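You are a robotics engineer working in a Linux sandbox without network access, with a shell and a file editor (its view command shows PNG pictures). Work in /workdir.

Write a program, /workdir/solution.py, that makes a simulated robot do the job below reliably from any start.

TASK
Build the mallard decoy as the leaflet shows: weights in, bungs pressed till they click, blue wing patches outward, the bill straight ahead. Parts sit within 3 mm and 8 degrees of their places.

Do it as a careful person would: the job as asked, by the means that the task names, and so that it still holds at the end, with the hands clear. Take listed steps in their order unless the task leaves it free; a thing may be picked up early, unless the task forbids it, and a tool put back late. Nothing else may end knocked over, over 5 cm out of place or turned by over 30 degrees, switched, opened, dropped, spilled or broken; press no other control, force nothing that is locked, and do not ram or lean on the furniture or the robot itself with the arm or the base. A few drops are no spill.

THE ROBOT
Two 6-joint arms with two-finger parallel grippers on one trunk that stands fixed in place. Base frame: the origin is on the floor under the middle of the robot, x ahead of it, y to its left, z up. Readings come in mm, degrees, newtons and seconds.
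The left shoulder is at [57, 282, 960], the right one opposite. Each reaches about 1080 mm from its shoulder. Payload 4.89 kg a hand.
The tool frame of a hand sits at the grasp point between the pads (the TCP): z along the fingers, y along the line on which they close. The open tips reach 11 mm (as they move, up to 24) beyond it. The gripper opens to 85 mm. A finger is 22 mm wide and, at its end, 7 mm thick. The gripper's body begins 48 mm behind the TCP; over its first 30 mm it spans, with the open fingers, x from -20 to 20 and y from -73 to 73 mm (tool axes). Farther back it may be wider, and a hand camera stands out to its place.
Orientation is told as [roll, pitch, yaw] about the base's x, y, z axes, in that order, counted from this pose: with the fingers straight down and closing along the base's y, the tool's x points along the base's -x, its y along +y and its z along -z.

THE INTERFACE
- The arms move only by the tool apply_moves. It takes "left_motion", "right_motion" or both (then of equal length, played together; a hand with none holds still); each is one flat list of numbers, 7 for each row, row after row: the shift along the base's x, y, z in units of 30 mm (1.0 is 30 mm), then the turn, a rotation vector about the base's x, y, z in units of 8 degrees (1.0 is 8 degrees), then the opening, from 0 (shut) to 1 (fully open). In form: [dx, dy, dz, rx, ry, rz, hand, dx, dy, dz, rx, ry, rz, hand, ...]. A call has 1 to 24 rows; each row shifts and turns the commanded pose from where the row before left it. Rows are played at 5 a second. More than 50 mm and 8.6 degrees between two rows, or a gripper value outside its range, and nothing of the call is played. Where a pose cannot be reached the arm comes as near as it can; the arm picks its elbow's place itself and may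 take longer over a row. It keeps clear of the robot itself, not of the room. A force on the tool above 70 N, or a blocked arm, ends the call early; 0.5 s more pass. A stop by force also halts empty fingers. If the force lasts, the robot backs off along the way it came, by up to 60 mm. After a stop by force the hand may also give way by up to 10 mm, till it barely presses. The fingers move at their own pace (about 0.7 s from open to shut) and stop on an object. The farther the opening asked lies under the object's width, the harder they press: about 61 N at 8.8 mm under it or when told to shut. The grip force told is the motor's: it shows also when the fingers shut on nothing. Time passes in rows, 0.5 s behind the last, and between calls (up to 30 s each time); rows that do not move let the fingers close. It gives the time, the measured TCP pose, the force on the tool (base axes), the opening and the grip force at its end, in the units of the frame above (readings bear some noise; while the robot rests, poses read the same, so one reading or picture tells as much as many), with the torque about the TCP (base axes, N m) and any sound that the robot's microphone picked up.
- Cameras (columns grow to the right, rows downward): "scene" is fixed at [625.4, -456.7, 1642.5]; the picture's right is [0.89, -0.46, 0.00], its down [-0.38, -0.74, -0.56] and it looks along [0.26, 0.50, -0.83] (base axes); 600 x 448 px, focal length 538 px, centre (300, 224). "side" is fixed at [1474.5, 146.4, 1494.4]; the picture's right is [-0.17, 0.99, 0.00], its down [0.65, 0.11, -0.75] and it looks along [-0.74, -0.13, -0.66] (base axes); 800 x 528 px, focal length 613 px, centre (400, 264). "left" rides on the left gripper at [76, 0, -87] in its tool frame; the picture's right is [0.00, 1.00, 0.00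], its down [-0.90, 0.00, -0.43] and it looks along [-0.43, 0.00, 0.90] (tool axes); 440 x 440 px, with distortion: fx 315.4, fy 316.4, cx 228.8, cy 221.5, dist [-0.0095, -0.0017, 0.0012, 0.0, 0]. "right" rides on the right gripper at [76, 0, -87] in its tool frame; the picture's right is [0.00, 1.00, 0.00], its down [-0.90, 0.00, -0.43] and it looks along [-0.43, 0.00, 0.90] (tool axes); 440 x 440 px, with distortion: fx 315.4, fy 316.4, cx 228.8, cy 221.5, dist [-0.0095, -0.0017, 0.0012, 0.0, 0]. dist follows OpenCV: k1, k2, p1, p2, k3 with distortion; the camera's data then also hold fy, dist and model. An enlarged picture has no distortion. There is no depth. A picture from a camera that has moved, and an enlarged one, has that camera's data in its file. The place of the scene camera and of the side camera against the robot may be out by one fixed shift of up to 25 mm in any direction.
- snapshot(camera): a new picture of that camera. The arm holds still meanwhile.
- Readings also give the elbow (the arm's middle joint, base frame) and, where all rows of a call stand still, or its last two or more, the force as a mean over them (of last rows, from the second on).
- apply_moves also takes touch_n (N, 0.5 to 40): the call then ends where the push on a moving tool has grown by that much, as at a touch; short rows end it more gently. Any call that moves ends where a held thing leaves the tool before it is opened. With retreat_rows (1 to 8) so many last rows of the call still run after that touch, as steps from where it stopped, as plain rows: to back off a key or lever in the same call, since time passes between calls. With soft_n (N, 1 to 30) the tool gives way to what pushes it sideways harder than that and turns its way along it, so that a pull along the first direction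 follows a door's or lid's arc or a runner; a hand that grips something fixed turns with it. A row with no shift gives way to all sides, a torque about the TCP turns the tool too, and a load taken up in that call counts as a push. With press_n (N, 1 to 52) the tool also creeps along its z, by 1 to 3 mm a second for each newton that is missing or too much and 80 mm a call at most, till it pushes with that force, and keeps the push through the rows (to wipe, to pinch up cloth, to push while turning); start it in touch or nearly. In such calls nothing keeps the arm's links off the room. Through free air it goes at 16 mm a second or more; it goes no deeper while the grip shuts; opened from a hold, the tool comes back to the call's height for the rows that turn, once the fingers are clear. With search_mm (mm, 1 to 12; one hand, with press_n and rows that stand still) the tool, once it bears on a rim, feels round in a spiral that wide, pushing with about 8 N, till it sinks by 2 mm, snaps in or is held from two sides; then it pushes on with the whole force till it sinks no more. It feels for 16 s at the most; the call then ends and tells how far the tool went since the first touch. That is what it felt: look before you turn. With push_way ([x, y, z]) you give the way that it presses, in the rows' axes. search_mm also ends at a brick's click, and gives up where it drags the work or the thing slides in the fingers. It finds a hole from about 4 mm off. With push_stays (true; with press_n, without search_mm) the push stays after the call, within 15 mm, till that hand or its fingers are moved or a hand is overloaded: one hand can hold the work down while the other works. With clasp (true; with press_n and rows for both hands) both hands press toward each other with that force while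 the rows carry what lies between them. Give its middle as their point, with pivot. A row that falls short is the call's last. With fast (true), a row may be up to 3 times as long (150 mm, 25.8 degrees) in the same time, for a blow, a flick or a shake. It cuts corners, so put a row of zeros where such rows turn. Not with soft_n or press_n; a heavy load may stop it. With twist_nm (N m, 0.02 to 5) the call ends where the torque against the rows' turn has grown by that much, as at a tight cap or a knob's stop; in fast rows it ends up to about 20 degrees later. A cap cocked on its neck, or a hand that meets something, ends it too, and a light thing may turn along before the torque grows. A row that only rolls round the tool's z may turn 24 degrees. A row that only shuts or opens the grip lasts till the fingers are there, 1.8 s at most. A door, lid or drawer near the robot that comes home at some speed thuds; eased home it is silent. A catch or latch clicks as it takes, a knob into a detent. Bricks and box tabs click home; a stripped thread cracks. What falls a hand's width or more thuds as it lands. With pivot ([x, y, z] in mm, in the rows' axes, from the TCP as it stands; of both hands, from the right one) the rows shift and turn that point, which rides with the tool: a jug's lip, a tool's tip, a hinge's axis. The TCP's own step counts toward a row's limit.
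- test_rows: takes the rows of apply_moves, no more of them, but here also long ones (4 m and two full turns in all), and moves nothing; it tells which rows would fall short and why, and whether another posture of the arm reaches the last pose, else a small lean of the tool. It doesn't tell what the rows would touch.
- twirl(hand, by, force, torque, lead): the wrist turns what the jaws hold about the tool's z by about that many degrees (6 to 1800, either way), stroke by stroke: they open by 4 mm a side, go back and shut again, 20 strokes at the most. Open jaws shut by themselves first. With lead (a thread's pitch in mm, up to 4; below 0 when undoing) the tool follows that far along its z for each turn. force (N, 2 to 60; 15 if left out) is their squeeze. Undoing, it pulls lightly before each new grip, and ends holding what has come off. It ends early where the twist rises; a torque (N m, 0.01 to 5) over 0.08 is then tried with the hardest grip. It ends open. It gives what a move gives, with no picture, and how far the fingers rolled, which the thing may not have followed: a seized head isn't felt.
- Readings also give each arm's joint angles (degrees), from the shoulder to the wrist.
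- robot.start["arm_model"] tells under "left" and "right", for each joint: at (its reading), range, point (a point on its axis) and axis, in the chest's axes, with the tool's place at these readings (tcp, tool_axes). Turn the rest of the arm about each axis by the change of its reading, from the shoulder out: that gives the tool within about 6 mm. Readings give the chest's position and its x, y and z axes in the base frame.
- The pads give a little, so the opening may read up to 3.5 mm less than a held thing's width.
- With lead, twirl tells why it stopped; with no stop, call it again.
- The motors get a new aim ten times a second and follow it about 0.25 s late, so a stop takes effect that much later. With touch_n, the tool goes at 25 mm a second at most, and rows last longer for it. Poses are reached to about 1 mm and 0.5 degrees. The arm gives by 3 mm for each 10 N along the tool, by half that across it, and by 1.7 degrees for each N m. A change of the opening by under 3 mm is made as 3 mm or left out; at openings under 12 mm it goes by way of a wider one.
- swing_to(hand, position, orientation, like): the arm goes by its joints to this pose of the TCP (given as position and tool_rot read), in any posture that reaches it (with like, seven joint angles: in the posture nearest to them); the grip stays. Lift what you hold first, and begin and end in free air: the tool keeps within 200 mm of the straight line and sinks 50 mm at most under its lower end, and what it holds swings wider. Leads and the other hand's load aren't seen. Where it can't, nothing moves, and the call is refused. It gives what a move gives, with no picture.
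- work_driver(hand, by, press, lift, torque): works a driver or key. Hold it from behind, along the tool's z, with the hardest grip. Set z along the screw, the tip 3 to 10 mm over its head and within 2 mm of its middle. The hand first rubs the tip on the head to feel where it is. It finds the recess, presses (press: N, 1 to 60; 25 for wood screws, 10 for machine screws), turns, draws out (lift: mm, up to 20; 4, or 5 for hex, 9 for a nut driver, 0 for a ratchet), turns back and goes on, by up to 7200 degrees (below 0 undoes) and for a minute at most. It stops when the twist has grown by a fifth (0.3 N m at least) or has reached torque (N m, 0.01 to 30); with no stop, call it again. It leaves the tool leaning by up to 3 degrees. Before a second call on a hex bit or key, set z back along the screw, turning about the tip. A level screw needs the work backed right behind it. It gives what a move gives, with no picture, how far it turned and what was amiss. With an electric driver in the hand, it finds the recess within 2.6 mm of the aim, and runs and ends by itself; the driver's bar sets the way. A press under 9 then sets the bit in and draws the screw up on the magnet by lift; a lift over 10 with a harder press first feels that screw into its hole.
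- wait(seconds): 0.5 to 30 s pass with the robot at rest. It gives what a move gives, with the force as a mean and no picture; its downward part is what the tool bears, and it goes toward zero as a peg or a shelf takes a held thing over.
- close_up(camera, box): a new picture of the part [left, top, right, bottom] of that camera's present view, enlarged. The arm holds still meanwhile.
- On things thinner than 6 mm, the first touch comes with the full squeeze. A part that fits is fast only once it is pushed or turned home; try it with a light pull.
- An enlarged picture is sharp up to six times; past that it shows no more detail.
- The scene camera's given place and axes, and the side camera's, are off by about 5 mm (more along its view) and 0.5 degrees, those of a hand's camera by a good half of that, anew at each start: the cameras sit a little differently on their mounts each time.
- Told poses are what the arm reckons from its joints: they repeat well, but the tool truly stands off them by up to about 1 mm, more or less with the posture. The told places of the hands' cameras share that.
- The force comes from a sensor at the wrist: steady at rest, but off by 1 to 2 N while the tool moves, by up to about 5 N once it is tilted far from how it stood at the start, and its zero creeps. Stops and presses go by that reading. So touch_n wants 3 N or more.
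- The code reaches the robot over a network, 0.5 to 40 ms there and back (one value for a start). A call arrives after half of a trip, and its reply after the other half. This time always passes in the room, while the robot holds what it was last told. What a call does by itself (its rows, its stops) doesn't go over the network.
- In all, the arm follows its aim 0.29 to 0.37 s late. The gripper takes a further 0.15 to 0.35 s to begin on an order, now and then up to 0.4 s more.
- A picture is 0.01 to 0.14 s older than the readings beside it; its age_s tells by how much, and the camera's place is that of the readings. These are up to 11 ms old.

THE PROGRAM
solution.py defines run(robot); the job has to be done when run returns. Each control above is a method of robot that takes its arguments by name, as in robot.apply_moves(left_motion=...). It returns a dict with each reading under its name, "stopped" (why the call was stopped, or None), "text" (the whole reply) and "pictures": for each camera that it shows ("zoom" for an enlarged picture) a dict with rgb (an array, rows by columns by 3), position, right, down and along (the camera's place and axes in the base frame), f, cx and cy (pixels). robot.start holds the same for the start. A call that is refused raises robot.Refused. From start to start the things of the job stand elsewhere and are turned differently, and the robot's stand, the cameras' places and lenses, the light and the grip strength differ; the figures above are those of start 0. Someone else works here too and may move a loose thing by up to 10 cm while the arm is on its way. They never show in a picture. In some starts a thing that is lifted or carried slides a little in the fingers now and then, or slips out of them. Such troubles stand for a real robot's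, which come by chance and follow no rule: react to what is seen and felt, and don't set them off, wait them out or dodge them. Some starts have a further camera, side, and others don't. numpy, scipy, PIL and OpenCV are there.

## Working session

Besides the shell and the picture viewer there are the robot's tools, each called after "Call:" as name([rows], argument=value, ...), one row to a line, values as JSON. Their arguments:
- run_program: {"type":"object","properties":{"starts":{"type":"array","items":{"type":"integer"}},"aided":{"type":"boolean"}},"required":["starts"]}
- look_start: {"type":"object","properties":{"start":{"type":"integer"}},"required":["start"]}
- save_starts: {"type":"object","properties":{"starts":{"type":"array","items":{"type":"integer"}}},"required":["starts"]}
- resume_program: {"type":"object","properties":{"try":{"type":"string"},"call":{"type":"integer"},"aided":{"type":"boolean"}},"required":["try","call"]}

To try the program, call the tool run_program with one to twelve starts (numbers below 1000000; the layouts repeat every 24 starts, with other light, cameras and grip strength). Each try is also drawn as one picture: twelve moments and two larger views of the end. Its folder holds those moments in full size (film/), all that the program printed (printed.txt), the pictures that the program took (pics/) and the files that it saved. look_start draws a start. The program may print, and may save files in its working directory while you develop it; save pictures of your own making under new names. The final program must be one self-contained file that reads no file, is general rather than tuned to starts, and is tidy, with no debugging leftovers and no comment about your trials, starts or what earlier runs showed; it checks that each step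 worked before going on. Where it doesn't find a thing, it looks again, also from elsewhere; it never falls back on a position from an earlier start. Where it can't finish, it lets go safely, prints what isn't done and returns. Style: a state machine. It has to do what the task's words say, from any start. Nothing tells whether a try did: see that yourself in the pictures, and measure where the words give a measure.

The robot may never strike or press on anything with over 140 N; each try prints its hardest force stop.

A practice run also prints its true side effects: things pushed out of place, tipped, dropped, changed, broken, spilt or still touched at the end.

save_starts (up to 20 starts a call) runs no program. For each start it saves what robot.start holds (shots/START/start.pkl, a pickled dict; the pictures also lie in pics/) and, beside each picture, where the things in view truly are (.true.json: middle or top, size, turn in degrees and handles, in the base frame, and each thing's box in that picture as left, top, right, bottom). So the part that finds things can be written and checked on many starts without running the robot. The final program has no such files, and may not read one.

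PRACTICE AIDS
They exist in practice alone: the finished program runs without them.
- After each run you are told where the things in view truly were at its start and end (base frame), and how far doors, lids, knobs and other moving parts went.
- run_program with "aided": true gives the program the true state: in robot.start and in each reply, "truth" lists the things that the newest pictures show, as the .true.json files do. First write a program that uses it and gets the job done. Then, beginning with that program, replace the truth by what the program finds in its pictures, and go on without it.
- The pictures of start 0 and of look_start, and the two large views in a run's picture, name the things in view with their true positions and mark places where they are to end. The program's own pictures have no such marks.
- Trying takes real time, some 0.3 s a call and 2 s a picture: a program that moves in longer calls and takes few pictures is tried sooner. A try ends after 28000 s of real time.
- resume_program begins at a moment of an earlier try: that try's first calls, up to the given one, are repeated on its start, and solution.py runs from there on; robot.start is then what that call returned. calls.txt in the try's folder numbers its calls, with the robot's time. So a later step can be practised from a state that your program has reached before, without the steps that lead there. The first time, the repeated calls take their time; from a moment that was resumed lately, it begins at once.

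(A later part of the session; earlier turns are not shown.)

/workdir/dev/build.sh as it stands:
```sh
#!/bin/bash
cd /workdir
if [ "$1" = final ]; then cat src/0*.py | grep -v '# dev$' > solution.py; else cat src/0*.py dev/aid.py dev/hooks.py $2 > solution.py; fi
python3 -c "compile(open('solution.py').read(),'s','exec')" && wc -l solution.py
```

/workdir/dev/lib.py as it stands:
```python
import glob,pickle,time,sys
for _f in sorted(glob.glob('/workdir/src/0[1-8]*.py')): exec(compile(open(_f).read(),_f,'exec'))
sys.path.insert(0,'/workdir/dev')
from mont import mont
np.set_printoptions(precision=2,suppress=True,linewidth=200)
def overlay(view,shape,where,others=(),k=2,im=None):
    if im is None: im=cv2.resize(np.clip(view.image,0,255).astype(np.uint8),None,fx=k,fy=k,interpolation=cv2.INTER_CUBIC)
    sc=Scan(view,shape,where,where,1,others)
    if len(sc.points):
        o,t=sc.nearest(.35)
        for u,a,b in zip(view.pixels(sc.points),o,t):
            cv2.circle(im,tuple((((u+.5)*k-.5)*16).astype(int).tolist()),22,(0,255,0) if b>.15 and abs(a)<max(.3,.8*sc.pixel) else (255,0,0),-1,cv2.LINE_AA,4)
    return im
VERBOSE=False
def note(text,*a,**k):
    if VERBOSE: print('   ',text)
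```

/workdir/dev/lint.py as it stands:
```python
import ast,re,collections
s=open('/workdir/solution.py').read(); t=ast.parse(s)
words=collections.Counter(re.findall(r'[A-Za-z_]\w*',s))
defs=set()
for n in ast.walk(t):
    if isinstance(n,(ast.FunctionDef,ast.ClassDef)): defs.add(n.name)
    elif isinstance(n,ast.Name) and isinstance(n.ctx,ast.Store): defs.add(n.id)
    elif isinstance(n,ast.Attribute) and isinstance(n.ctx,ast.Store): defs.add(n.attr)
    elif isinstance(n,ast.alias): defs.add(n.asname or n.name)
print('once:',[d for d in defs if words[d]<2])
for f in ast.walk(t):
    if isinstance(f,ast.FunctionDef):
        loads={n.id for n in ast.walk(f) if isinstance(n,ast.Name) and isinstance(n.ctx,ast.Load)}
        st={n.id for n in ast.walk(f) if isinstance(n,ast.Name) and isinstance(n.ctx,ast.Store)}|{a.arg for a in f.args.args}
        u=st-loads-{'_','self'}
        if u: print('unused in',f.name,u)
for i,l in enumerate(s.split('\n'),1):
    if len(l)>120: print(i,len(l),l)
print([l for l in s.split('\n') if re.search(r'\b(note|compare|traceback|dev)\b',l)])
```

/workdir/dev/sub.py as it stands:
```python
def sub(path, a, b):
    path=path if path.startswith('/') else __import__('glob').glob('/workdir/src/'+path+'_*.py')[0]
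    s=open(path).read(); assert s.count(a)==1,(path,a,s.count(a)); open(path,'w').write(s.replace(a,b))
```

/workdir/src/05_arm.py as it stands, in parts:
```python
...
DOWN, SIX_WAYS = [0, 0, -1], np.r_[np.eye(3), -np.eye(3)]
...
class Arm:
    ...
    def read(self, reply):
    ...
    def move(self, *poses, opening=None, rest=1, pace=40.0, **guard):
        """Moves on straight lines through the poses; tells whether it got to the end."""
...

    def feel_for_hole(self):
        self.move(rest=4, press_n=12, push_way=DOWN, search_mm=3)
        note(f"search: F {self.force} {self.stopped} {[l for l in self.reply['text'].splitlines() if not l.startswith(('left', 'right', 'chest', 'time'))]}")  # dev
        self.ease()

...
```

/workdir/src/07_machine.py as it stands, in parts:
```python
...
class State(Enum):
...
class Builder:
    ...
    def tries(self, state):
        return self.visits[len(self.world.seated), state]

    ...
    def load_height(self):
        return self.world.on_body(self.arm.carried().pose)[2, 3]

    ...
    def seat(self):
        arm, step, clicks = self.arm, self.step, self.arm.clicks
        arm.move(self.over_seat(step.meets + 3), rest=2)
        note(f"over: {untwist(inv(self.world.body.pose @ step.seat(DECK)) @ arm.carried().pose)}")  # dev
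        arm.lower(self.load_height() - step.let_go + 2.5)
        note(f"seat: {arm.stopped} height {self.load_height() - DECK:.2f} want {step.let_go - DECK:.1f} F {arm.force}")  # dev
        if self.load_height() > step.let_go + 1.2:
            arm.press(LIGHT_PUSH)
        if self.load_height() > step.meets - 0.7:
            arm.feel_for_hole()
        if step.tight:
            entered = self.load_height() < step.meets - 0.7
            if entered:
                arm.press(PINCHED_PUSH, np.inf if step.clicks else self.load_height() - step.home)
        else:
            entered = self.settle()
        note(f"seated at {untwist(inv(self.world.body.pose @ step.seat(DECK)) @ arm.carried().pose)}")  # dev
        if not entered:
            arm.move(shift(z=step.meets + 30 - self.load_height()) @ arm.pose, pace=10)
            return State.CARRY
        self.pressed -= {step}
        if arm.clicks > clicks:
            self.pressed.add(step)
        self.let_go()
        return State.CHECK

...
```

```bash
cd /workdir && grep -n "== .* head" runs/023_start113/log.txt | head -30; awk '/== PLAN (ring|head)/{f=1} f' runs/023_start113/log.txt | tail -90 | cut -c1-220
```

```text
353:== FETCH head   [call 237 t 457.6 cpu 49]
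355:== GRASP head   [call 242 t 475.5 cpu 49]
358:== CARRY head   [call 245 t 482.9 cpu 49]
362:== ALIGN head   [call 249 t 497.6 cpu 50]
373:== SEAT head   [call 252 t 500.8 cpu 50]
393:== CARRY head   [call 266 t 518.6 cpu 51]
399:== ALIGN head   [call 268 t 521.6 cpu 52]
412:== SEAT head   [call 271 t 524.8 cpu 53]
422:== CARRY head   [call 279 t 553.8 cpu 53]
428:== ALIGN head   [call 281 t 557.0 cpu 54]
441:== SEAT head   [call 284 t 560.1 cpu 55]
450:== CARRY head   [call 292 t 588.8 cpu 55]
454:== ALIGN head   [call 294 t 591.6 cpu 56]
465:== SEAT head   [call 297 t 594.7 cpu 56]
475:== CHECK head   [call 306 t 614.5 cpu 56]
478:== PLAN head   [call 307 t 614.5 cpu 57]
479:== PLAN head   [call 307 t 614.5 cpu 57]
480:== INSPECT head   [call 307 t 614.5 cpu 57]
492:== FINISH head   [call 313 t 633.8 cpu 58]
    #111 load
    #112 body 4: 0.65 n 175 [ 0.31  0.95 -1.7  -0.   -0.   -0.4 ] z 738.8
    align off 86.43 0.42
    load 0.5: 0.77 n 182 [ 0.02  0.    0.01  0.05 -0.01  0.05]
    load 3: 0.84 n 182 [ 0.03  0.04  0.1   0.18 -0.03  0.11]
    load 6: 0.84 n 180 [ 0.42  0.26 -0.92 -0.65 -0.42 -1.24]
    #113 load
    #114 body 1: 0.57 n 21 [ 0.42  0.02  0.01  0.   -0.   -0.  ] z 738.8
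    align off 1.30 0.25
== SEAT head   [call 271 t 524.8 cpu 53]
    over: [-0.07  0.63 31.12  0.1   0.   -0.2 ]
    seat: stopped in row 5 (right hand): the force on the tool changed by as much as was asked; the commanded pose now lies on the row's line, as far along as the tool got height 27.52 want 9.0 F [2.2 0.8 2.2]
    press 12: F [ 0.7 -0.1 11.5] z 873.5 above floor inf None
    search: F [1.1 2.4 6. ] None ['the right tool went since the first touch: [2.3, -1.5, -0.8]']
    load 0.5: 0.54 n 179 [ 0.06  0.03  0.1  -0.43 -0.63  0.11]
    load 3: 0.82 n 187 [-0.04  0.02  0.01 -0.62 -3.67  0.18]
    load 6: 0.82 n 187 [-0.05  0.02  0.01 -0.64 -3.66  0.15]
    #115 load
    seated at [ 0.45  2.09 27.36 -0.42  3.79 -0.22]
== CARRY head   [call 279 t 553.8 cpu 53]
    load 0.5: 0.82 n 184 [-0.05  0.01  0.1   0.03  0.05  0.01]
    load 3: 0.83 n 184 [-0.12  0.02  0.19  0.01  0.12 -0.03]
    load 6: 0.84 n 178 [ 0.17  0.3  -0.63 -0.51 -0.15 -1.27]
    #116 load
    carry Errand.SEAT cost 3.4
== ALIGN head   [call 281 t 557.0 cpu 54]
    load 0.5: 0.78 n 179 [ 0.03 -0.1  -0.14 -0.12  0.03  0.07]
    load 3: 0.80 n 174 [ 0.46  0.12 -0.79 -0.42 -0.44 -0.8 ]
    load 6: 0.82 n 173 [ 0.45  0.12 -0.77 -0.42 -0.45 -0.79]
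    #117 load
    #118 body 4: 0.68 n 167 [ 0.33  0.49 -0.65 -0.   -0.    0.19] z 738.1
    align off 86.61 0.57
    load 0.5: 0.82 n 187 [ 0.    0.09  0.07 -0.01 -0.04 -0.15]
    load 3: 0.81 n 185 [ 0.01  0.1   0.05 -0.01 -0.04 -0.18]
    load 6: 0.85 n 179 [ 0.19  0.41 -0.54 -0.57 -0.22 -1.51]
    #119 load
    #120 body 1: 0.28 n 18 [ 0.52 -0.33  0.02 -0.   -0.   -0.  ] z 738.1
    align off 1.03 0.32
== SEAT head   [call 284 t 560.1 cpu 55]
    over: [-0.67  0.27 31.29 -0.12  0.32  0.19]
    seat: stopped in row 4 (right hand): the force on the tool changed by as much as was asked; the commanded pose now lies on the row's line, as far along as the tool got height 28.09 want 9.0 F [2.2 1.1 1.5]
    press 12: F [ 1.2  0.1 11.2] z 872.8 above floor inf None
    search: F [4.2 2.3 6.6] None ['the right tool went since the first touch: [0.5, -3.3, -0.6]']
    load 0.5: 0.49 n 183 [-0.02  0.1   0.1  -0.14 -0.3   0.4 ]
    load 3: 0.86 n 177 [ 0.08  0.37 -0.41 -1.07 -4.17 -0.93]
    #121 load
    seated at [ 0.51 -2.44 28.84 -2.22  4.35  0.53]
== CARRY head   [call 292 t 588.8 cpu 55]
    load 0.5: 0.86 n 177 [ 0.02  0.   -0.07 -0.   -0.   -0.02]
    #122 load
    carry Errand.SEAT cost 4.0
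== ALIGN head   [call 294 t 591.6 cpu 56]
    load 0.5: 0.85 n 171 [ 0.11 -0.08 -0.03  0.08 -0.07  0.3 ]
    load 3: 0.85 n 171 [ 0.26 -0.1  -0.17  0.25 -0.19  0.57]
    load 6: 0.87 n 170 [ 0.08  0.03  0.4   0.19 -0.16  0.3 ]
    #123 load
    #124 body 4: 0.71 n 123 [ 0.11 -0.15 -0.2   0.    0.    0.06] z 737.9
    align off 85.14 0.57
    load 0.5: 0.87 n 181 [-0.06  0.08  0.01 -0.07  0.07 -0.27]
    #125 load
    #126 body 1: 0.95 n 20 [ 1.13 -0.01 -0.03 -0.   -0.   -0.06] z 737.9
    align off 0.86 0.40
== SEAT head   [call 297 t 594.7 cpu 56]
    over: [-0.06  0.75 31.52  0.04  0.28  0.29]
    seat: stopped in row 4 (right hand): the force on the tool changed by as much as was asked; the commanded pose now lies on the row's line, as far along as the tool got height 28.72 want 9.0 F [2.1 0.6 1.1]
    press 12: F [ 1.2 -0.8 12.5] z 872.1 above floor inf None
      !! stopped: stopped in row 4 (right hand): it sank and bears again, or is held from two sides; the commanded pose is now the measured one
    search: F [2.8 1.2 2.2] stopped in row 4 (right hand): it sank and bears again, or is held from two sides; the commanded pose is now the measured one ['the right tool went since the first touch: [1.9, -3.5, -18.5]', 
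    load 0.5: 0.74 n 178 [-0.12  0.14  0.23 -0.45 -0.65  0.07]
    load 3: 0.89 n 177 [-0.16  0.1   0.14 -0.62 -2.49  0.05]
    #127 load
    seated at [ 1.92  1.46 10.59 -0.1   2.6   0.06]
== CHECK head   [call 306 t 614.5 cpu 56]
    #128 body 1.5: 0.75 n 83 [ 1.22 -0.35 -0.09 -0.    0.   -0.03] z 737.8
    #129 seated: 0.92 n 177 [ 1.02  1.15  1.55 -0.39  0.69  0.16]
== PLAN head   [call 307 t 614.5 cpu 57]
== PLAN head   [call 307 t 614.5 cpu 57]
== INSPECT head   [call 307 t 614.5 cpu 57]
    look around [np.float64(16.6), np.float64(16.6)]
    #130 body 2: 0.93 n 310 [ 0.69  0.94  1.92  0.    0.   -0.08] z 739.8
    #131 seated: 0.77 n 155 [-0.22  0.2  -0.24 -0.14  0.48  0.88]
    #132 seated: 0.91 n 116 [ 0.24 -0.27  0.48 -0.06 -0.21 -0.16]
    #133 seated: 0.93 n 161 [ 0.06  0.01  1.37  0.15 -0.22 -0.11]
    #134 seated: 0.58 n 55 [ 0.01  0.15 -0.1  -0.28  0.01  0.84]
    #135 body 2: 0.84 n 247 [-1.14  0.18  0.11 -0.    0.   -0.04] z 739.9
    #136 seated: 0.83 n 83 [ 0.04 -0.13 -0.55 -0.36  0.32  0.09]
    #137 seated: 0.51 n 86 [0.26 0.07 0.2  0.02 0.01 0.26]
    #138 seated: 0.98 n 127 [0.64 0.07 0.39 0.08 0.17 0.31]
    #139 seated: 0.79 n 146 [1.63 0.4  0.96 0.21 0.28 0.85]
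== FINISH head   [call 313 t 633.8 cpu 58]
```

```bash
cd /workdir && for r in runs/023_start* runs/026_start* runs/022_start*; do echo "$r SEATs: $(grep -c '== SEAT' $r/log.txt) searches: $(grep -c 'search:' $r/log.txt) settles: $(grep -c 'settle from' $r/log.txt) $(grep '== SEAT' $r/log.txt | awk '{print $(NF)}' | sort | uniq -c | tr '\n' ' ')"; done
```

```text
runs/023_start101 SEATs: 10 searches: 0 settles: 0       1 14]       1 16]       1 18]       1 20]       1 23]       1 25]       1 27]       1 29]       1 31]       1 37] 
runs/023_start113 SEATs: 13 searches: 3 settles: 3       1 15]       1 17]       1 19]       1 21]       1 36]       1 39]       1 42]       1 44]       1 46]       1 50]       1 53]       1 55]       1 56] 
runs/023_start114 SEATs: 10 searches: 0 settles: 0       1 15]       1 16]       1 20]       1 22]       1 26]       1 28]       1 31]       1 32]       1 35]       1 40] 
runs/023_start115 SEATs: 8 searches: 0 settles: 0       1 14]       1 16]       1 19]       1 21]       1 24]       1 27]       1 29]       1 31] 
runs/023_start20 SEATs: 10 searches: 0 settles: 0       1 14]       1 28]       1 31]       1 33]       1 36]       1 57]       1 60]       1 80]       1 82]       1 88] 
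runs/023_start21 SEATs: 6 searches: 0 settles: 0       1 15]       1 17]       1 19]       1 22]       1 25]       1 28] 
runs/023_start22 SEATs: 10 searches: 0 settles: 0       1 14]       1 16]       1 18]       1 20]       1 26]       1 28]       1 33]       1 35]       1 37]       1 46] 
runs/023_start23 SEATs: 10 searches: 1 settles: 0       1 31]       1 33]       1 35]       1 37]       1 39]       1 42]       1 44]       1 46]       1 64]       1 69] 
runs/023_start96 SEATs: 10 searches: 0 settles: 0       1 15]       1 16]       1 19]       1 22]       1 24]       1 26]       1 30]       1 32]       1 35]       1 44] 
runs/023_start97 SEATs: 10 searches: 0 settles: 0       1 15]       1 16]       1 19]       1 21]       1 26]       1 28]       1 30]       1 32]       1 35]       1 40] 
runs/023_start98 SEATs: 10 searches: 0 settles: 0       1 14]       1 16]       1 19]       1 20]       1 23]       1 27]       1 49]       1 52]       1 54]       1 62] 
runs/023_start99 SEATs: 10 searches: 0 settles: 0       1 14]       1 16]       1 19]       1 21]       1 24]       1 27]       1 29]       1 31]       1 33]       1 37] 
runs/026_start19 SEATs: 10 searches: 0 settles: 1       1 116]       1 134]       1 15]       1 171]       1 172]       1 17]       1 200]       1 255]       1 62]       1 94] 
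runs/026_start21 SEATs: 10 searches: 0 settles: 0       1 104]       1 106]       1 129]       1 14]       1 159]       1 16]       1 38]       1 41]       1 60]       1 85] 
runs/026_start5 SEATs: 10 searches: 1 settles: 0       1 103]       1 124]       1 126]       1 14]       1 150]       1 16]       1 174]       1 40]       1 43]       1 66] 
runs/022_start1 SEATs: 10 searches: 0 settles: 1       1 131]       1 134]       1 136]       1 161]       1 205]       1 40]       1 42]       1 66]       1 68]       1 89] 
runs/022_start4 SEATs: 10 searches: 0 settles: 0       1 109]       1 112]       1 114]       1 143]       1 184]       1 32]       1 34]       1 63]       1 65]       1 81] 
```

```bash
cd /workdir && sed -n 305,412p runs/023_start113/log.txt | cut -c1-240; cat dev/show.py; ls runs/023_start113 | head
```

```text
    align off 0.87 0.32
== SEAT dowel   [call 205 t 397.8 cpu 44]
    over: [ 1.04  0.19  3.3  -0.11 -0.17 74.88]
    seat: stopped in row 5 (right hand): the force on the tool changed by as much as was asked; the commanded pose now lies on the row's line, as far along as the tool got height -1.60 want -22.0 F [ 1.3  1.  -1.6]
    press 12: F [-1.4 -0.2 11. ] z 850.5 above floor inf None
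    press 24: F [-0.2 -0.2 18.2] z 843.4 above floor 9.9 None
    press 32: F [ 0.6 -0.6 22.8] z 833.4 above floor -0.1 None
    seated at [  0.53   0.67 -22.08   0.54  -0.48  74.81]
== CHECK dowel   [call 214 t 414.9 cpu 44]
    #89 body 1.5: 0.70 n 162 [-0.04 -0.52 -0.12  0.    0.    0.13] z 737.3
    #90 seated: 0.87 n 112 [ 0.21  0.29  0.92 -1.02  0.67 -0.  ]
== PLAN dowel   [call 215 t 414.9 cpu 44]
== PLAN dowel   [call 215 t 414.9 cpu 44]
    plan left Errand.SEAT cost 4.0 part [875.68 243.9  738.07   0.     0.    60.38] grip [ -7.13   0.01  25.34   0.   -30.     0.  ]
== FETCH ring   [call 215 t 414.9 cpu 44]
    #91 fetch: 0.99 n 415 [ 0.57  0.16  2.04 -0.02 -0.06 -0.  ]
== GRASP ring   [call 220 t 429.7 cpu 44]
    at grasp: off [ 0.55 -0.08 -0.02  0.12 -0.04 -0.26] force [0.1 1.2 0.3] None
    shut: 40.3 of 40.7 force [-0.4  0.9  1.1] [ 0.52 -0.04 -0.35  0.12 -0.04 -0.26]
== CARRY ring   [call 223 t 437.3 cpu 44]
    load 0.5: 0.96 n 323 [-0.05 -0.13  0.    0.03 -0.03 -0.03]
    #92 load
    carry Errand.SEAT cost 1.8
== ALIGN ring   [call 226 t 444.4 cpu 45]
    load 0.5: 0.80 n 261 [ 0.63 -0.    0.75  0.32  0.87 -0.39]
    load 3: 0.82 n 262 [ 0.08 -0.07  1.58  0.34  0.58 -0.29]
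    load 6: 0.84 n 260 [-0.04 -0.08  1.74  0.22  0.56 -0.45]
    #93 load
    #94 body 4: 0.63 n 219 [ 0.26  1.04  2.99 -0.   -0.    0.72] z 740.3
    align off 26.24 0.84
    load 0.5: 0.86 n 297 [-0.01 -0.01  0.2   0.1  -0.17 -0.1 ]
    #95 load
    #96 body 1: 0.72 n 155 [-0.09 -0.24  0.18  0.    0.   -0.14] z 740.5
    align off 0.93 0.48
== SEAT ring   [call 229 t 446.5 cpu 46]
    over: [ 1.51  0.79 30.71  0.14 -0.15 29.85]
    seat: stopped in row 5 (left hand): the force on the tool changed by as much as was asked; the commanded pose now lies on the row's line, as far along as the tool got height 25.91 want 0.0 F [-0.4  0.7 -0.3]
    press 12: F [-0.6  0.5 -0.1] z 830.6 above floor inf None
    load 0.5: 0.93 n 175 [-0.1   0.02  0.12  0.01 -0.03  0.05]
    #97 load
    seated at [ 0.79  0.28  0.01  0.16 -0.29 29.76]
== CHECK ring   [call 236 t 457.6 cpu 46]
    #98 body 1.5: 0.54 n 204 [ 0.85  0.64  0.39 -0.    0.    0.57] z 740.9
    #99 seated: 0.83 n 86 [ 0.14 -0.07 -0.28 -0.4   0.31  0.  ]
    #100 seated: 0.87 n 289 [-0.07 -0.39 -0.07  0.2  -0.22  0.  ]
== PLAN ring   [call 237 t 457.6 cpu 47]
== PLAN ring   [call 237 t 457.6 cpu 47]
    plan right Errand.SEAT cost 9.3 part [1036.66 -294.18  738.28    0.      0.     53.15] grip [  4.85  -1.29  47.12 -53.63  -7.43 170.09]
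== FETCH head   [call 237 t 457.6 cpu 49]
    #101 fetch: 0.97 n 200 [ 0.88 -1.69 -0.21  0.01 -0.03 -1.16]
== GRASP head   [call 242 t 475.5 cpu 49]
    at grasp: off [ 0.53 -0.5  -0.08  0.04  0.33  0.04] force [0.4 0.  0.9] None
    shut: 44.7 of 44.4 force [ 1.  -0.3  3.2] [ 0.7  -0.56 -0.57 -0.14  0.31 -0.12]
== CARRY head   [call 245 t 482.9 cpu 49]
    load 0.5: 0.89 n 194 [ 0.26 -0.37  0.24  0.04 -0.13 -0.06]
    #102 load
    carry Errand.SEAT cost 3.1
== ALIGN head   [call 249 t 497.6 cpu 50]
    load 0.5: 0.83 n 175 [-0.06 -0.31 -0.38 -1.07  0.13  0.94]
    load 3: 0.88 n 174 [ 0.63 -0.23 -0.91 -1.72 -0.75  0.12]
    load 6: 0.87 n 173 [ 0.47 -0.25 -0.79 -1.88 -0.59 -0.04]
    #103 load
    #104 body 4: 0.70 n 122 [-2.5  -2.56 -0.42 -0.    0.   -0.86] z 740.5
    align off 82.60 0.55
    load 0.5: 0.85 n 185 [ 0.21 -0.14  0.04 -0.32 -0.31 -0.03]
    #105 load
    #106 body 1: 0.42 n 24 [-0.06  0.13  0.    0.   -0.   -0.01] z 740.5
    align off 0.78 0.42
== SEAT head   [call 252 t 500.8 cpu 50]
    over: [ 0.06  0.36 30.95 -0.31 -0.31 -0.32]
    seat: stopped in row 6 (right hand): the force on the tool changed by as much as was asked; the commanded pose now lies on the row's line, as far along as the tool got height 25.46 want 9.0 F [2.5 0.5 1.3]
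    press 12: F [ 1.8  0.  11.6] z 873.7 above floor inf None
    load 0.5: 0.82 n 183 [ 0.05 -0.05 -0.12 -0.13 -0.46  0.09]
    load 3: 0.89 n 180 [ 0.71  0.29 -1.17 -0.59 -1.19 -1.07]
    load 6: 0.89 n 180 [ 0.72  0.29 -1.18 -0.64 -1.2  -1.13]
    #107 load
    settle from [-0.43  0.94 25.43 -0.2   0.08 -0.44]
    load 0.5: 0.85 n 182 [ 0.07  0.01 -0.09 -0.07 -0.3  -0.08]
    load 3: 0.86 n 181 [ 0.66  0.34 -1.05 -0.53 -0.99 -1.21]
    load 6: 0.86 n 181 [ 0.65  0.34 -1.05 -0.59 -0.97 -1.29]
    #108 load
    settle from [ 0.3   0.3  25.56 -0.21  0.49 -0.09]
    load 0.5: 0.81 n 183 [ 0.07  0.01 -0.02  0.15 -0.16  0.17]
    load 3: 0.84 n 181 [ 0.58  0.33 -0.94 -0.38 -0.75 -1.02]
    load 6: 0.86 n 180 [ 0.58  0.34 -0.94 -0.42 -0.75 -1.09]
    #109 load
    settle from [ 1.33  0.61 25.53  0.06  0.17 -0.08]
    seated at [-0.53 -0.4  25.97  0.03  0.22 -0.07]
== CARRY head   [call 266 t 518.6 cpu 51]
    load 0.5: 0.84 n 180 [ 0.02  0.05  0.02  0.03 -0.12 -0.03]
    load 3: 0.83 n 180 [-0.01  0.06  0.04 -0.   -0.08 -0.07]
    load 6: 0.85 n 179 [ 0.45  0.39 -0.88 -0.68 -0.61 -1.42]
    #110 load
    carry Errand.SEAT cost 2.9
== ALIGN head   [call 268 t 521.6 cpu 52]
    load 0.5: 0.83 n 173 [ 0.09  0.01 -0.09 -0.07 -0.16  0.  ]
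    load 3: 0.83 n 174 [ 0.53  0.09 -0.84 -0.42 -0.64 -0.58]
    load 6: 0.83 n 175 [ 0.55  0.09 -0.86 -0.43 -0.66 -0.59]
    #111 load
    #112 body 4: 0.65 n 175 [ 0.31  0.95 -1.7  -0.   -0.   -0.4 ] z 738.8
    align off 86.43 0.42
    load 0.5: 0.77 n 182 [ 0.02  0.    0.01  0.05 -0.01  0.05]
    load 3: 0.84 n 182 [ 0.03  0.04  0.1   0.18 -0.03  0.11]
    load 6: 0.84 n 180 [ 0.42  0.26 -0.92 -0.65 -0.42 -1.24]
    #113 load
    #114 body 1: 0.57 n 21 [ 0.42  0.02  0.01  0.   -0.   -0.  ] z 738.8
    align off 1.30 0.25
== SEAT head   [call 271 t 524.8 cpu 53]
# show.py RUN i j k ... : overlays of records
exec(open('/workdir/dev/lib.py').read())
ALL = {k.name:k for k in (BODY, LEAFLET, BLOCK, WEIGHT, BUNG, TAIL, LEFT_WING, RIGHT_WING, DOWEL, RING, HEAD)}
def view_of(r):
    return View(dict(rgb=cv2.imdecode(r['png'],1),f=r['f'],cx=r['cx'],cy=r['cy']),r['camera'],[(hand_shape(round(r['opening'])),r['tool'])])
def load(run): return pickle.load(open(glob.glob(f'/workdir/runs/*{run}')[-1]+'/records.pkl','rb'))
if __name__=='__main__':
    R=load(sys.argv[1]); ims=[]; labs=[]
    for a in sys.argv[2:]:
        r=R[int(a.rstrip('r'))]; v=view_of(r)
        ims.append(overlay(v,ALL[r['fit'][0]].shape,r['fit'][1],[(ALL[n].shape,w) for n,w in r['fit'][2]]) if r['fit'] and a[-1]!='r' else v.image.astype(np.uint8)); labs.append(a+' '+r['text'][:40])
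    mont(ims,'/tmp/m.png',min(len(ims),3 if len(ims) in (5,6,9) else 4),600 if len(ims)<7 else 480,labs)
calls.txt
film
film.png
log.txt
pics
printed.txt
records.pkl
solution.py
states.pkl
```

```bash
cd /workdir && python3 dev/show.py 023_start113 103 104 105 106 112 124
```

```text
(no output)
```

View /tmp/m.png

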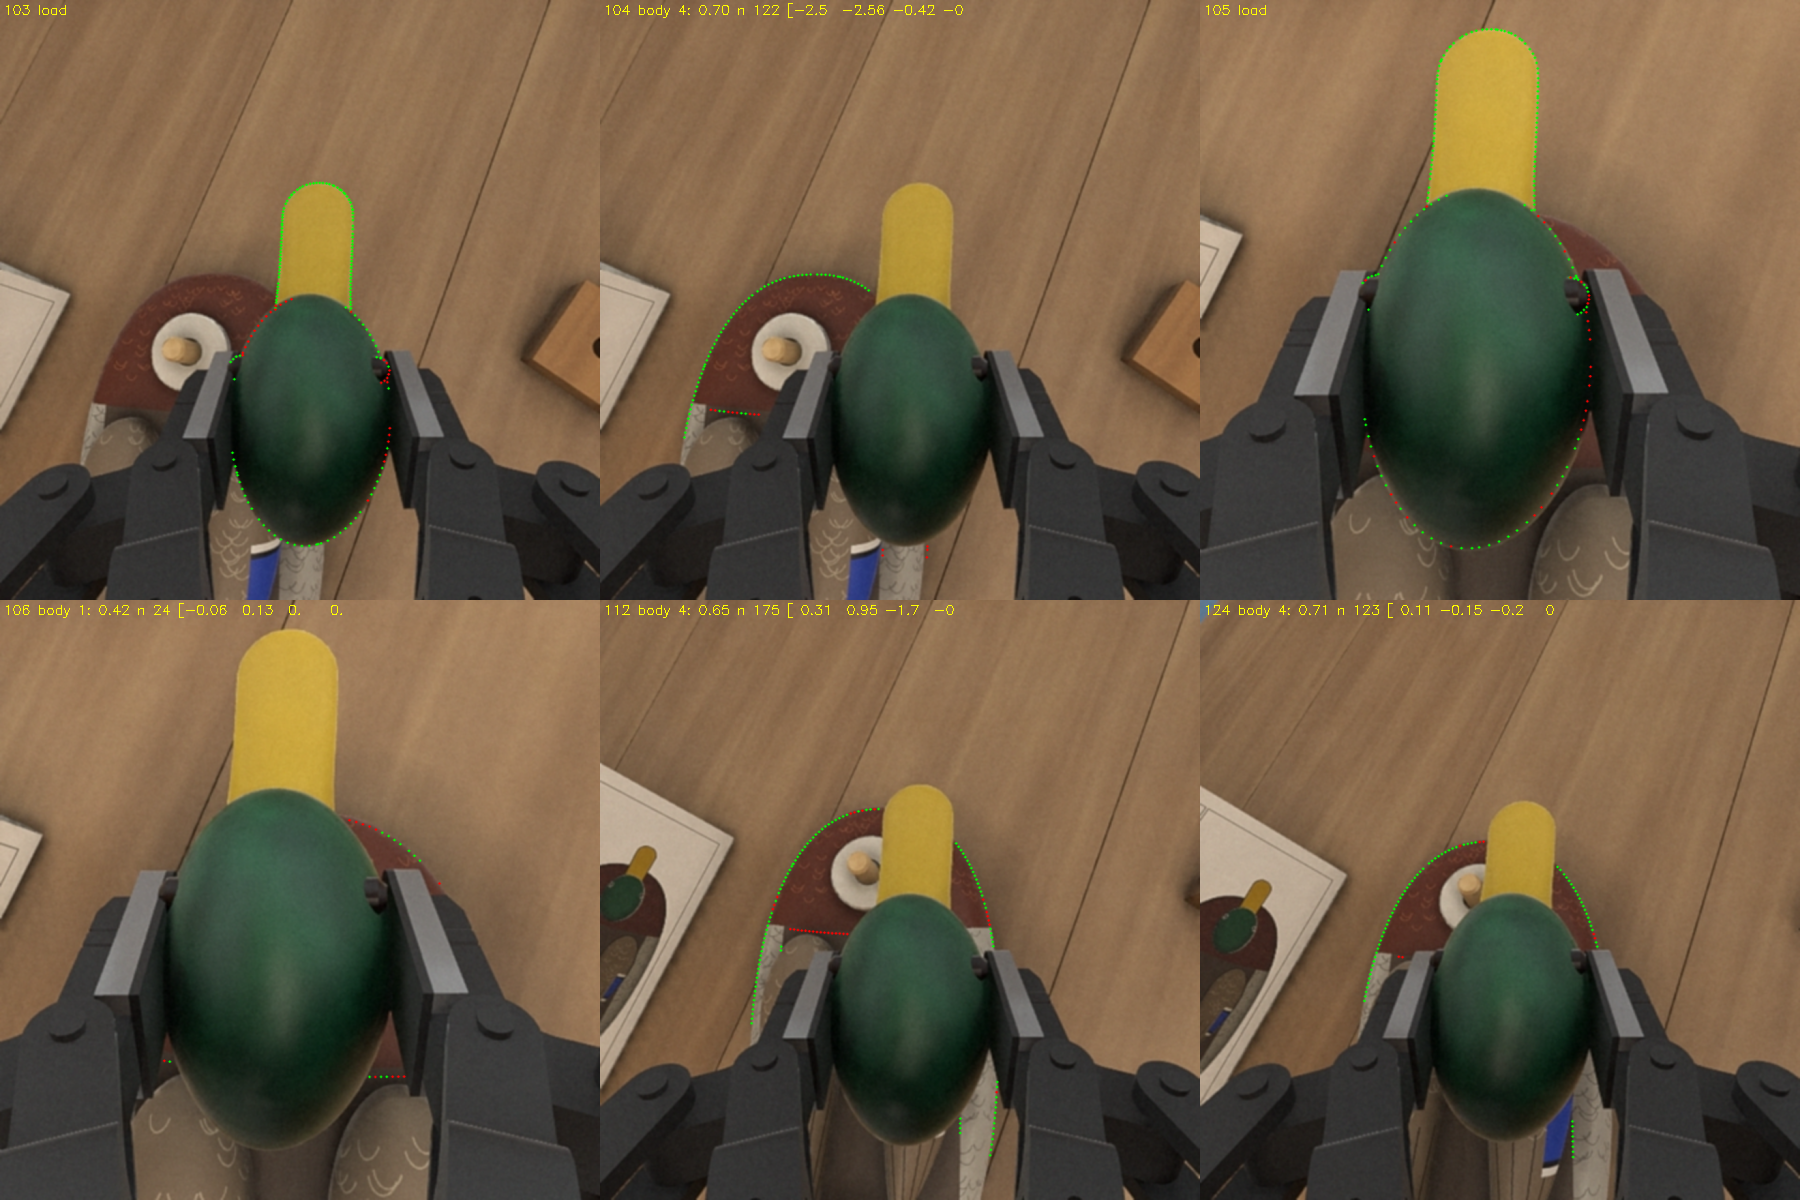

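```bash
cd /workdir && cat > /tmp/p.py <<'EOF'
exec(open('/workdir/dev/sub.py').read())
sub('05', '''    def feel_for_hole(self):
        self.move(rest=4, press_n=12, push_way=DOWN, search_mm=3)''', '''    def feel_for_hole(self, reach):
        self.move(rest=4, press_n=12, push_way=DOWN, search_mm=reach)''')
sub('07', '''        if self.load_height() > step.meets - 0.7:
            arm.feel_for_hole()''', '''        if self.load_height() > step.meets - (0.7 if step.tight else 3.5):
            arm.feel_for_hole(min(2 + self.tries(State.SEAT), 6))''')
EOF
python3 /tmp/p.py && dev/build.sh final && python3 dev/lint.py && dev/build.sh dev && cat dev/hooks.py | head -80; cat dev/brief.sh
```

```text
2245 solution.py
once: ['inspect', '__lt__', 'examine', 'give_up', 'carry', 'align', 'finish', 'check', 'fetch', 'hand_over', 'recover', 'shove', 'seek_body', 'peer', '__getitem__', 'survey']
unused in paint {'y'}
[]
2386 solution.py


# dev hooks
import pickle, time, traceback
np.set_printoptions(precision=2, suppress=True, linewidth=200)
RECORDS, LAST = [], {'truth': [], 'calls': 0, 'time': 0, 'all': {}}
LOG = []
def say(text): LOG.append(text)
def brief():
    open('log.txt', 'w').write('\n'.join(LOG) + '\n')
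    out, last = '', None
    for l in LOG:
        w = l.split()
        if l.startswith('=='):
            if w[1] == 'FETCH' and w[2] != last: out += f' |{w[2]}:'; last = w[2]
            if w[1] != 'PLAN': out += ' ' + w[1]
        elif 'left the tool' in l: out += ' <slip>'
        elif 'INJECT' in l: out += ' <inject>'
        elif 'thud' in l: out += ' <thud>'
        elif '!!' in l: out += ' <' + l[18:90] + '>'
        elif 'astray' in l: out += ' <astray>'
    print(out.replace('FETCH GRASP CARRY ALIGN SEAT CHECK', 'ok').replace('FETCH GRASP CARRY', 'pick').replace('ALIGN SEAT CHECK', 'put'))
class Spy:
    def __init__(s, robot): s.r = robot; s.start = robot.start; s.Refused = robot.Refused
    def __getattr__(s, name):
        def call(**k):
            r = getattr(s.r, name)(**k); LAST['calls'] += 1; LAST['time'] = r.get('time_s', LAST['time'])
            if r.get('pictures'): LAST['truth'] = r.get('truth') or []; LAST['picture'] = list(r['pictures'].values())[0]
            if r.get('stopped') and 'as much as was asked' not in r['stopped']: say('      !! stopped: ' + r['stopped'])
            for line in r['text'].split('\n'):
                if any(w in line.lower() for w in ('sound', 'click', 'thud', 'heard')): say('      ~~ ' + line[:300])
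            return r
        return call
def note(text, builder=None, view=None, fit=None):
    if builder: STATES.__setitem__(LAST['calls'], (text.split()[1], freeze(builder)))
    if builder: text += f"   [call {LAST['calls']} t {LAST['time']} cpu {time.process_time():.0f}]"
    if view is not None:
        p = LAST['picture']
        RECORDS.append(dict(text=text, call=LAST['calls'], png=cv2.imencode('.png', p['rgb'])[1], f=p['f'], cx=p['cx'], cy=p['cy'], camera=view.camera, tool=view.in_the_way[0][1],
            opening=[a.opening for a in LAST['builder'].arms if np.allclose(a.pose, view.in_the_way[0][1], atol=30)][0], truth=LAST['truth'],
            fit=fit and (fit[0].name, fit[1], [([k.name for k in ALL if k.shape is s][0], w) for s, w in (fit[2] if len(fit) > 2 else [])])))
        text = f"#{len(RECORDS) - 1} " + text
    say(text if builder else '    ' + text)
ALL = (BODY, LEAFLET, BLOCK, WEIGHT, BUNG, TAIL, LEFT_WING, RIGHT_WING, DOWEL, RING, HEAD)
def compare(b, *parts):
    seen = []
    for r in RECORDS[-8:][::-1]:
        for t in r['truth']:
            if not any(t['name'] == o['name'] and norm(np.subtract(t['centre'], o['centre'])) < 5 for o in seen): seen.append(t)
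    out = []
    for p in parts or b.world.things():
        c = [t for t in seen if t['name'] in NAMES and NAMES[t['name']][0] is p.kind]
        if c:
            t = min(c, key=lambda t: norm(p.middle() - t['centre'])); out.append(f"{p.kind.name} d{norm(p.middle() - t['centre']):.0f} t{t['tilt']}/{tilt(p.pose):.0f}")
    if out: say('    TRUTH ' + ' | '.join(out))
import io, zlib, base64
STATES = {}
def _known(spy):
    d = {('k', k.name): k for k in ALL}; d.update({('s', i): s for i, s in enumerate(STEPS)}); d[('r', 0)] = spy
    d.update({('c', c.__name__): c for c in (Arm, World, Thing, Plan, Hold, Errand, Builder, State)})
    return d
def freeze(b):
    ids = {id(v): k for k, v in _known(b.robot).items()}; f = io.BytesIO()
    class P(pickle.Pickler):
        def persistent_id(s, o): return ids.get(id(o))
        def reducer_override(s, o):
            if type(o) in (State, Errand): return getattr, (type(o), o.name)
            if type(o) is dict or isinstance(o, type): return NotImplemented
            return NotImplemented
    for a in b.arms: a.reply = {k: v for k, v in a.reply.items() if k != 'pictures'}; a.lens = dict(a.lens, rgb=np.zeros((440, 440, 3), np.uint8))
    P(f).dump(b); return zlib.compress(f.getvalue(), 1)
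def thaw(blob, spy):
    d = _known(spy)
    class U(pickle.Unpickler):
        def persistent_load(s, k): return d[tuple(k)]
    return U(io.BytesIO(zlib.decompress(blob))).load()
RESUME = None
def experiment(b): return None
def run(robot):
    spy = Spy(robot)
#!/bin/bash
# one line of states per run, and the oddities
for r in "$@"; do echo "### $r"; grep -E '^==' $r/printed.txt | awk '{ if ($3 != last) printf "\n  %s:", $3; last=$3; printf " %s", $2 }' | sed -e 's/PLAN FETCH GRASP CARRY ALIGN SEAT CHECK/OK/g' | tr -d '\n' | sed -e 's/  */ /g'; echo; grep -E '!!|astray|Traceback|Error|Not done|thud|calibrated|body found|examined' $r/printed.txt | cut -c1-170; done
```

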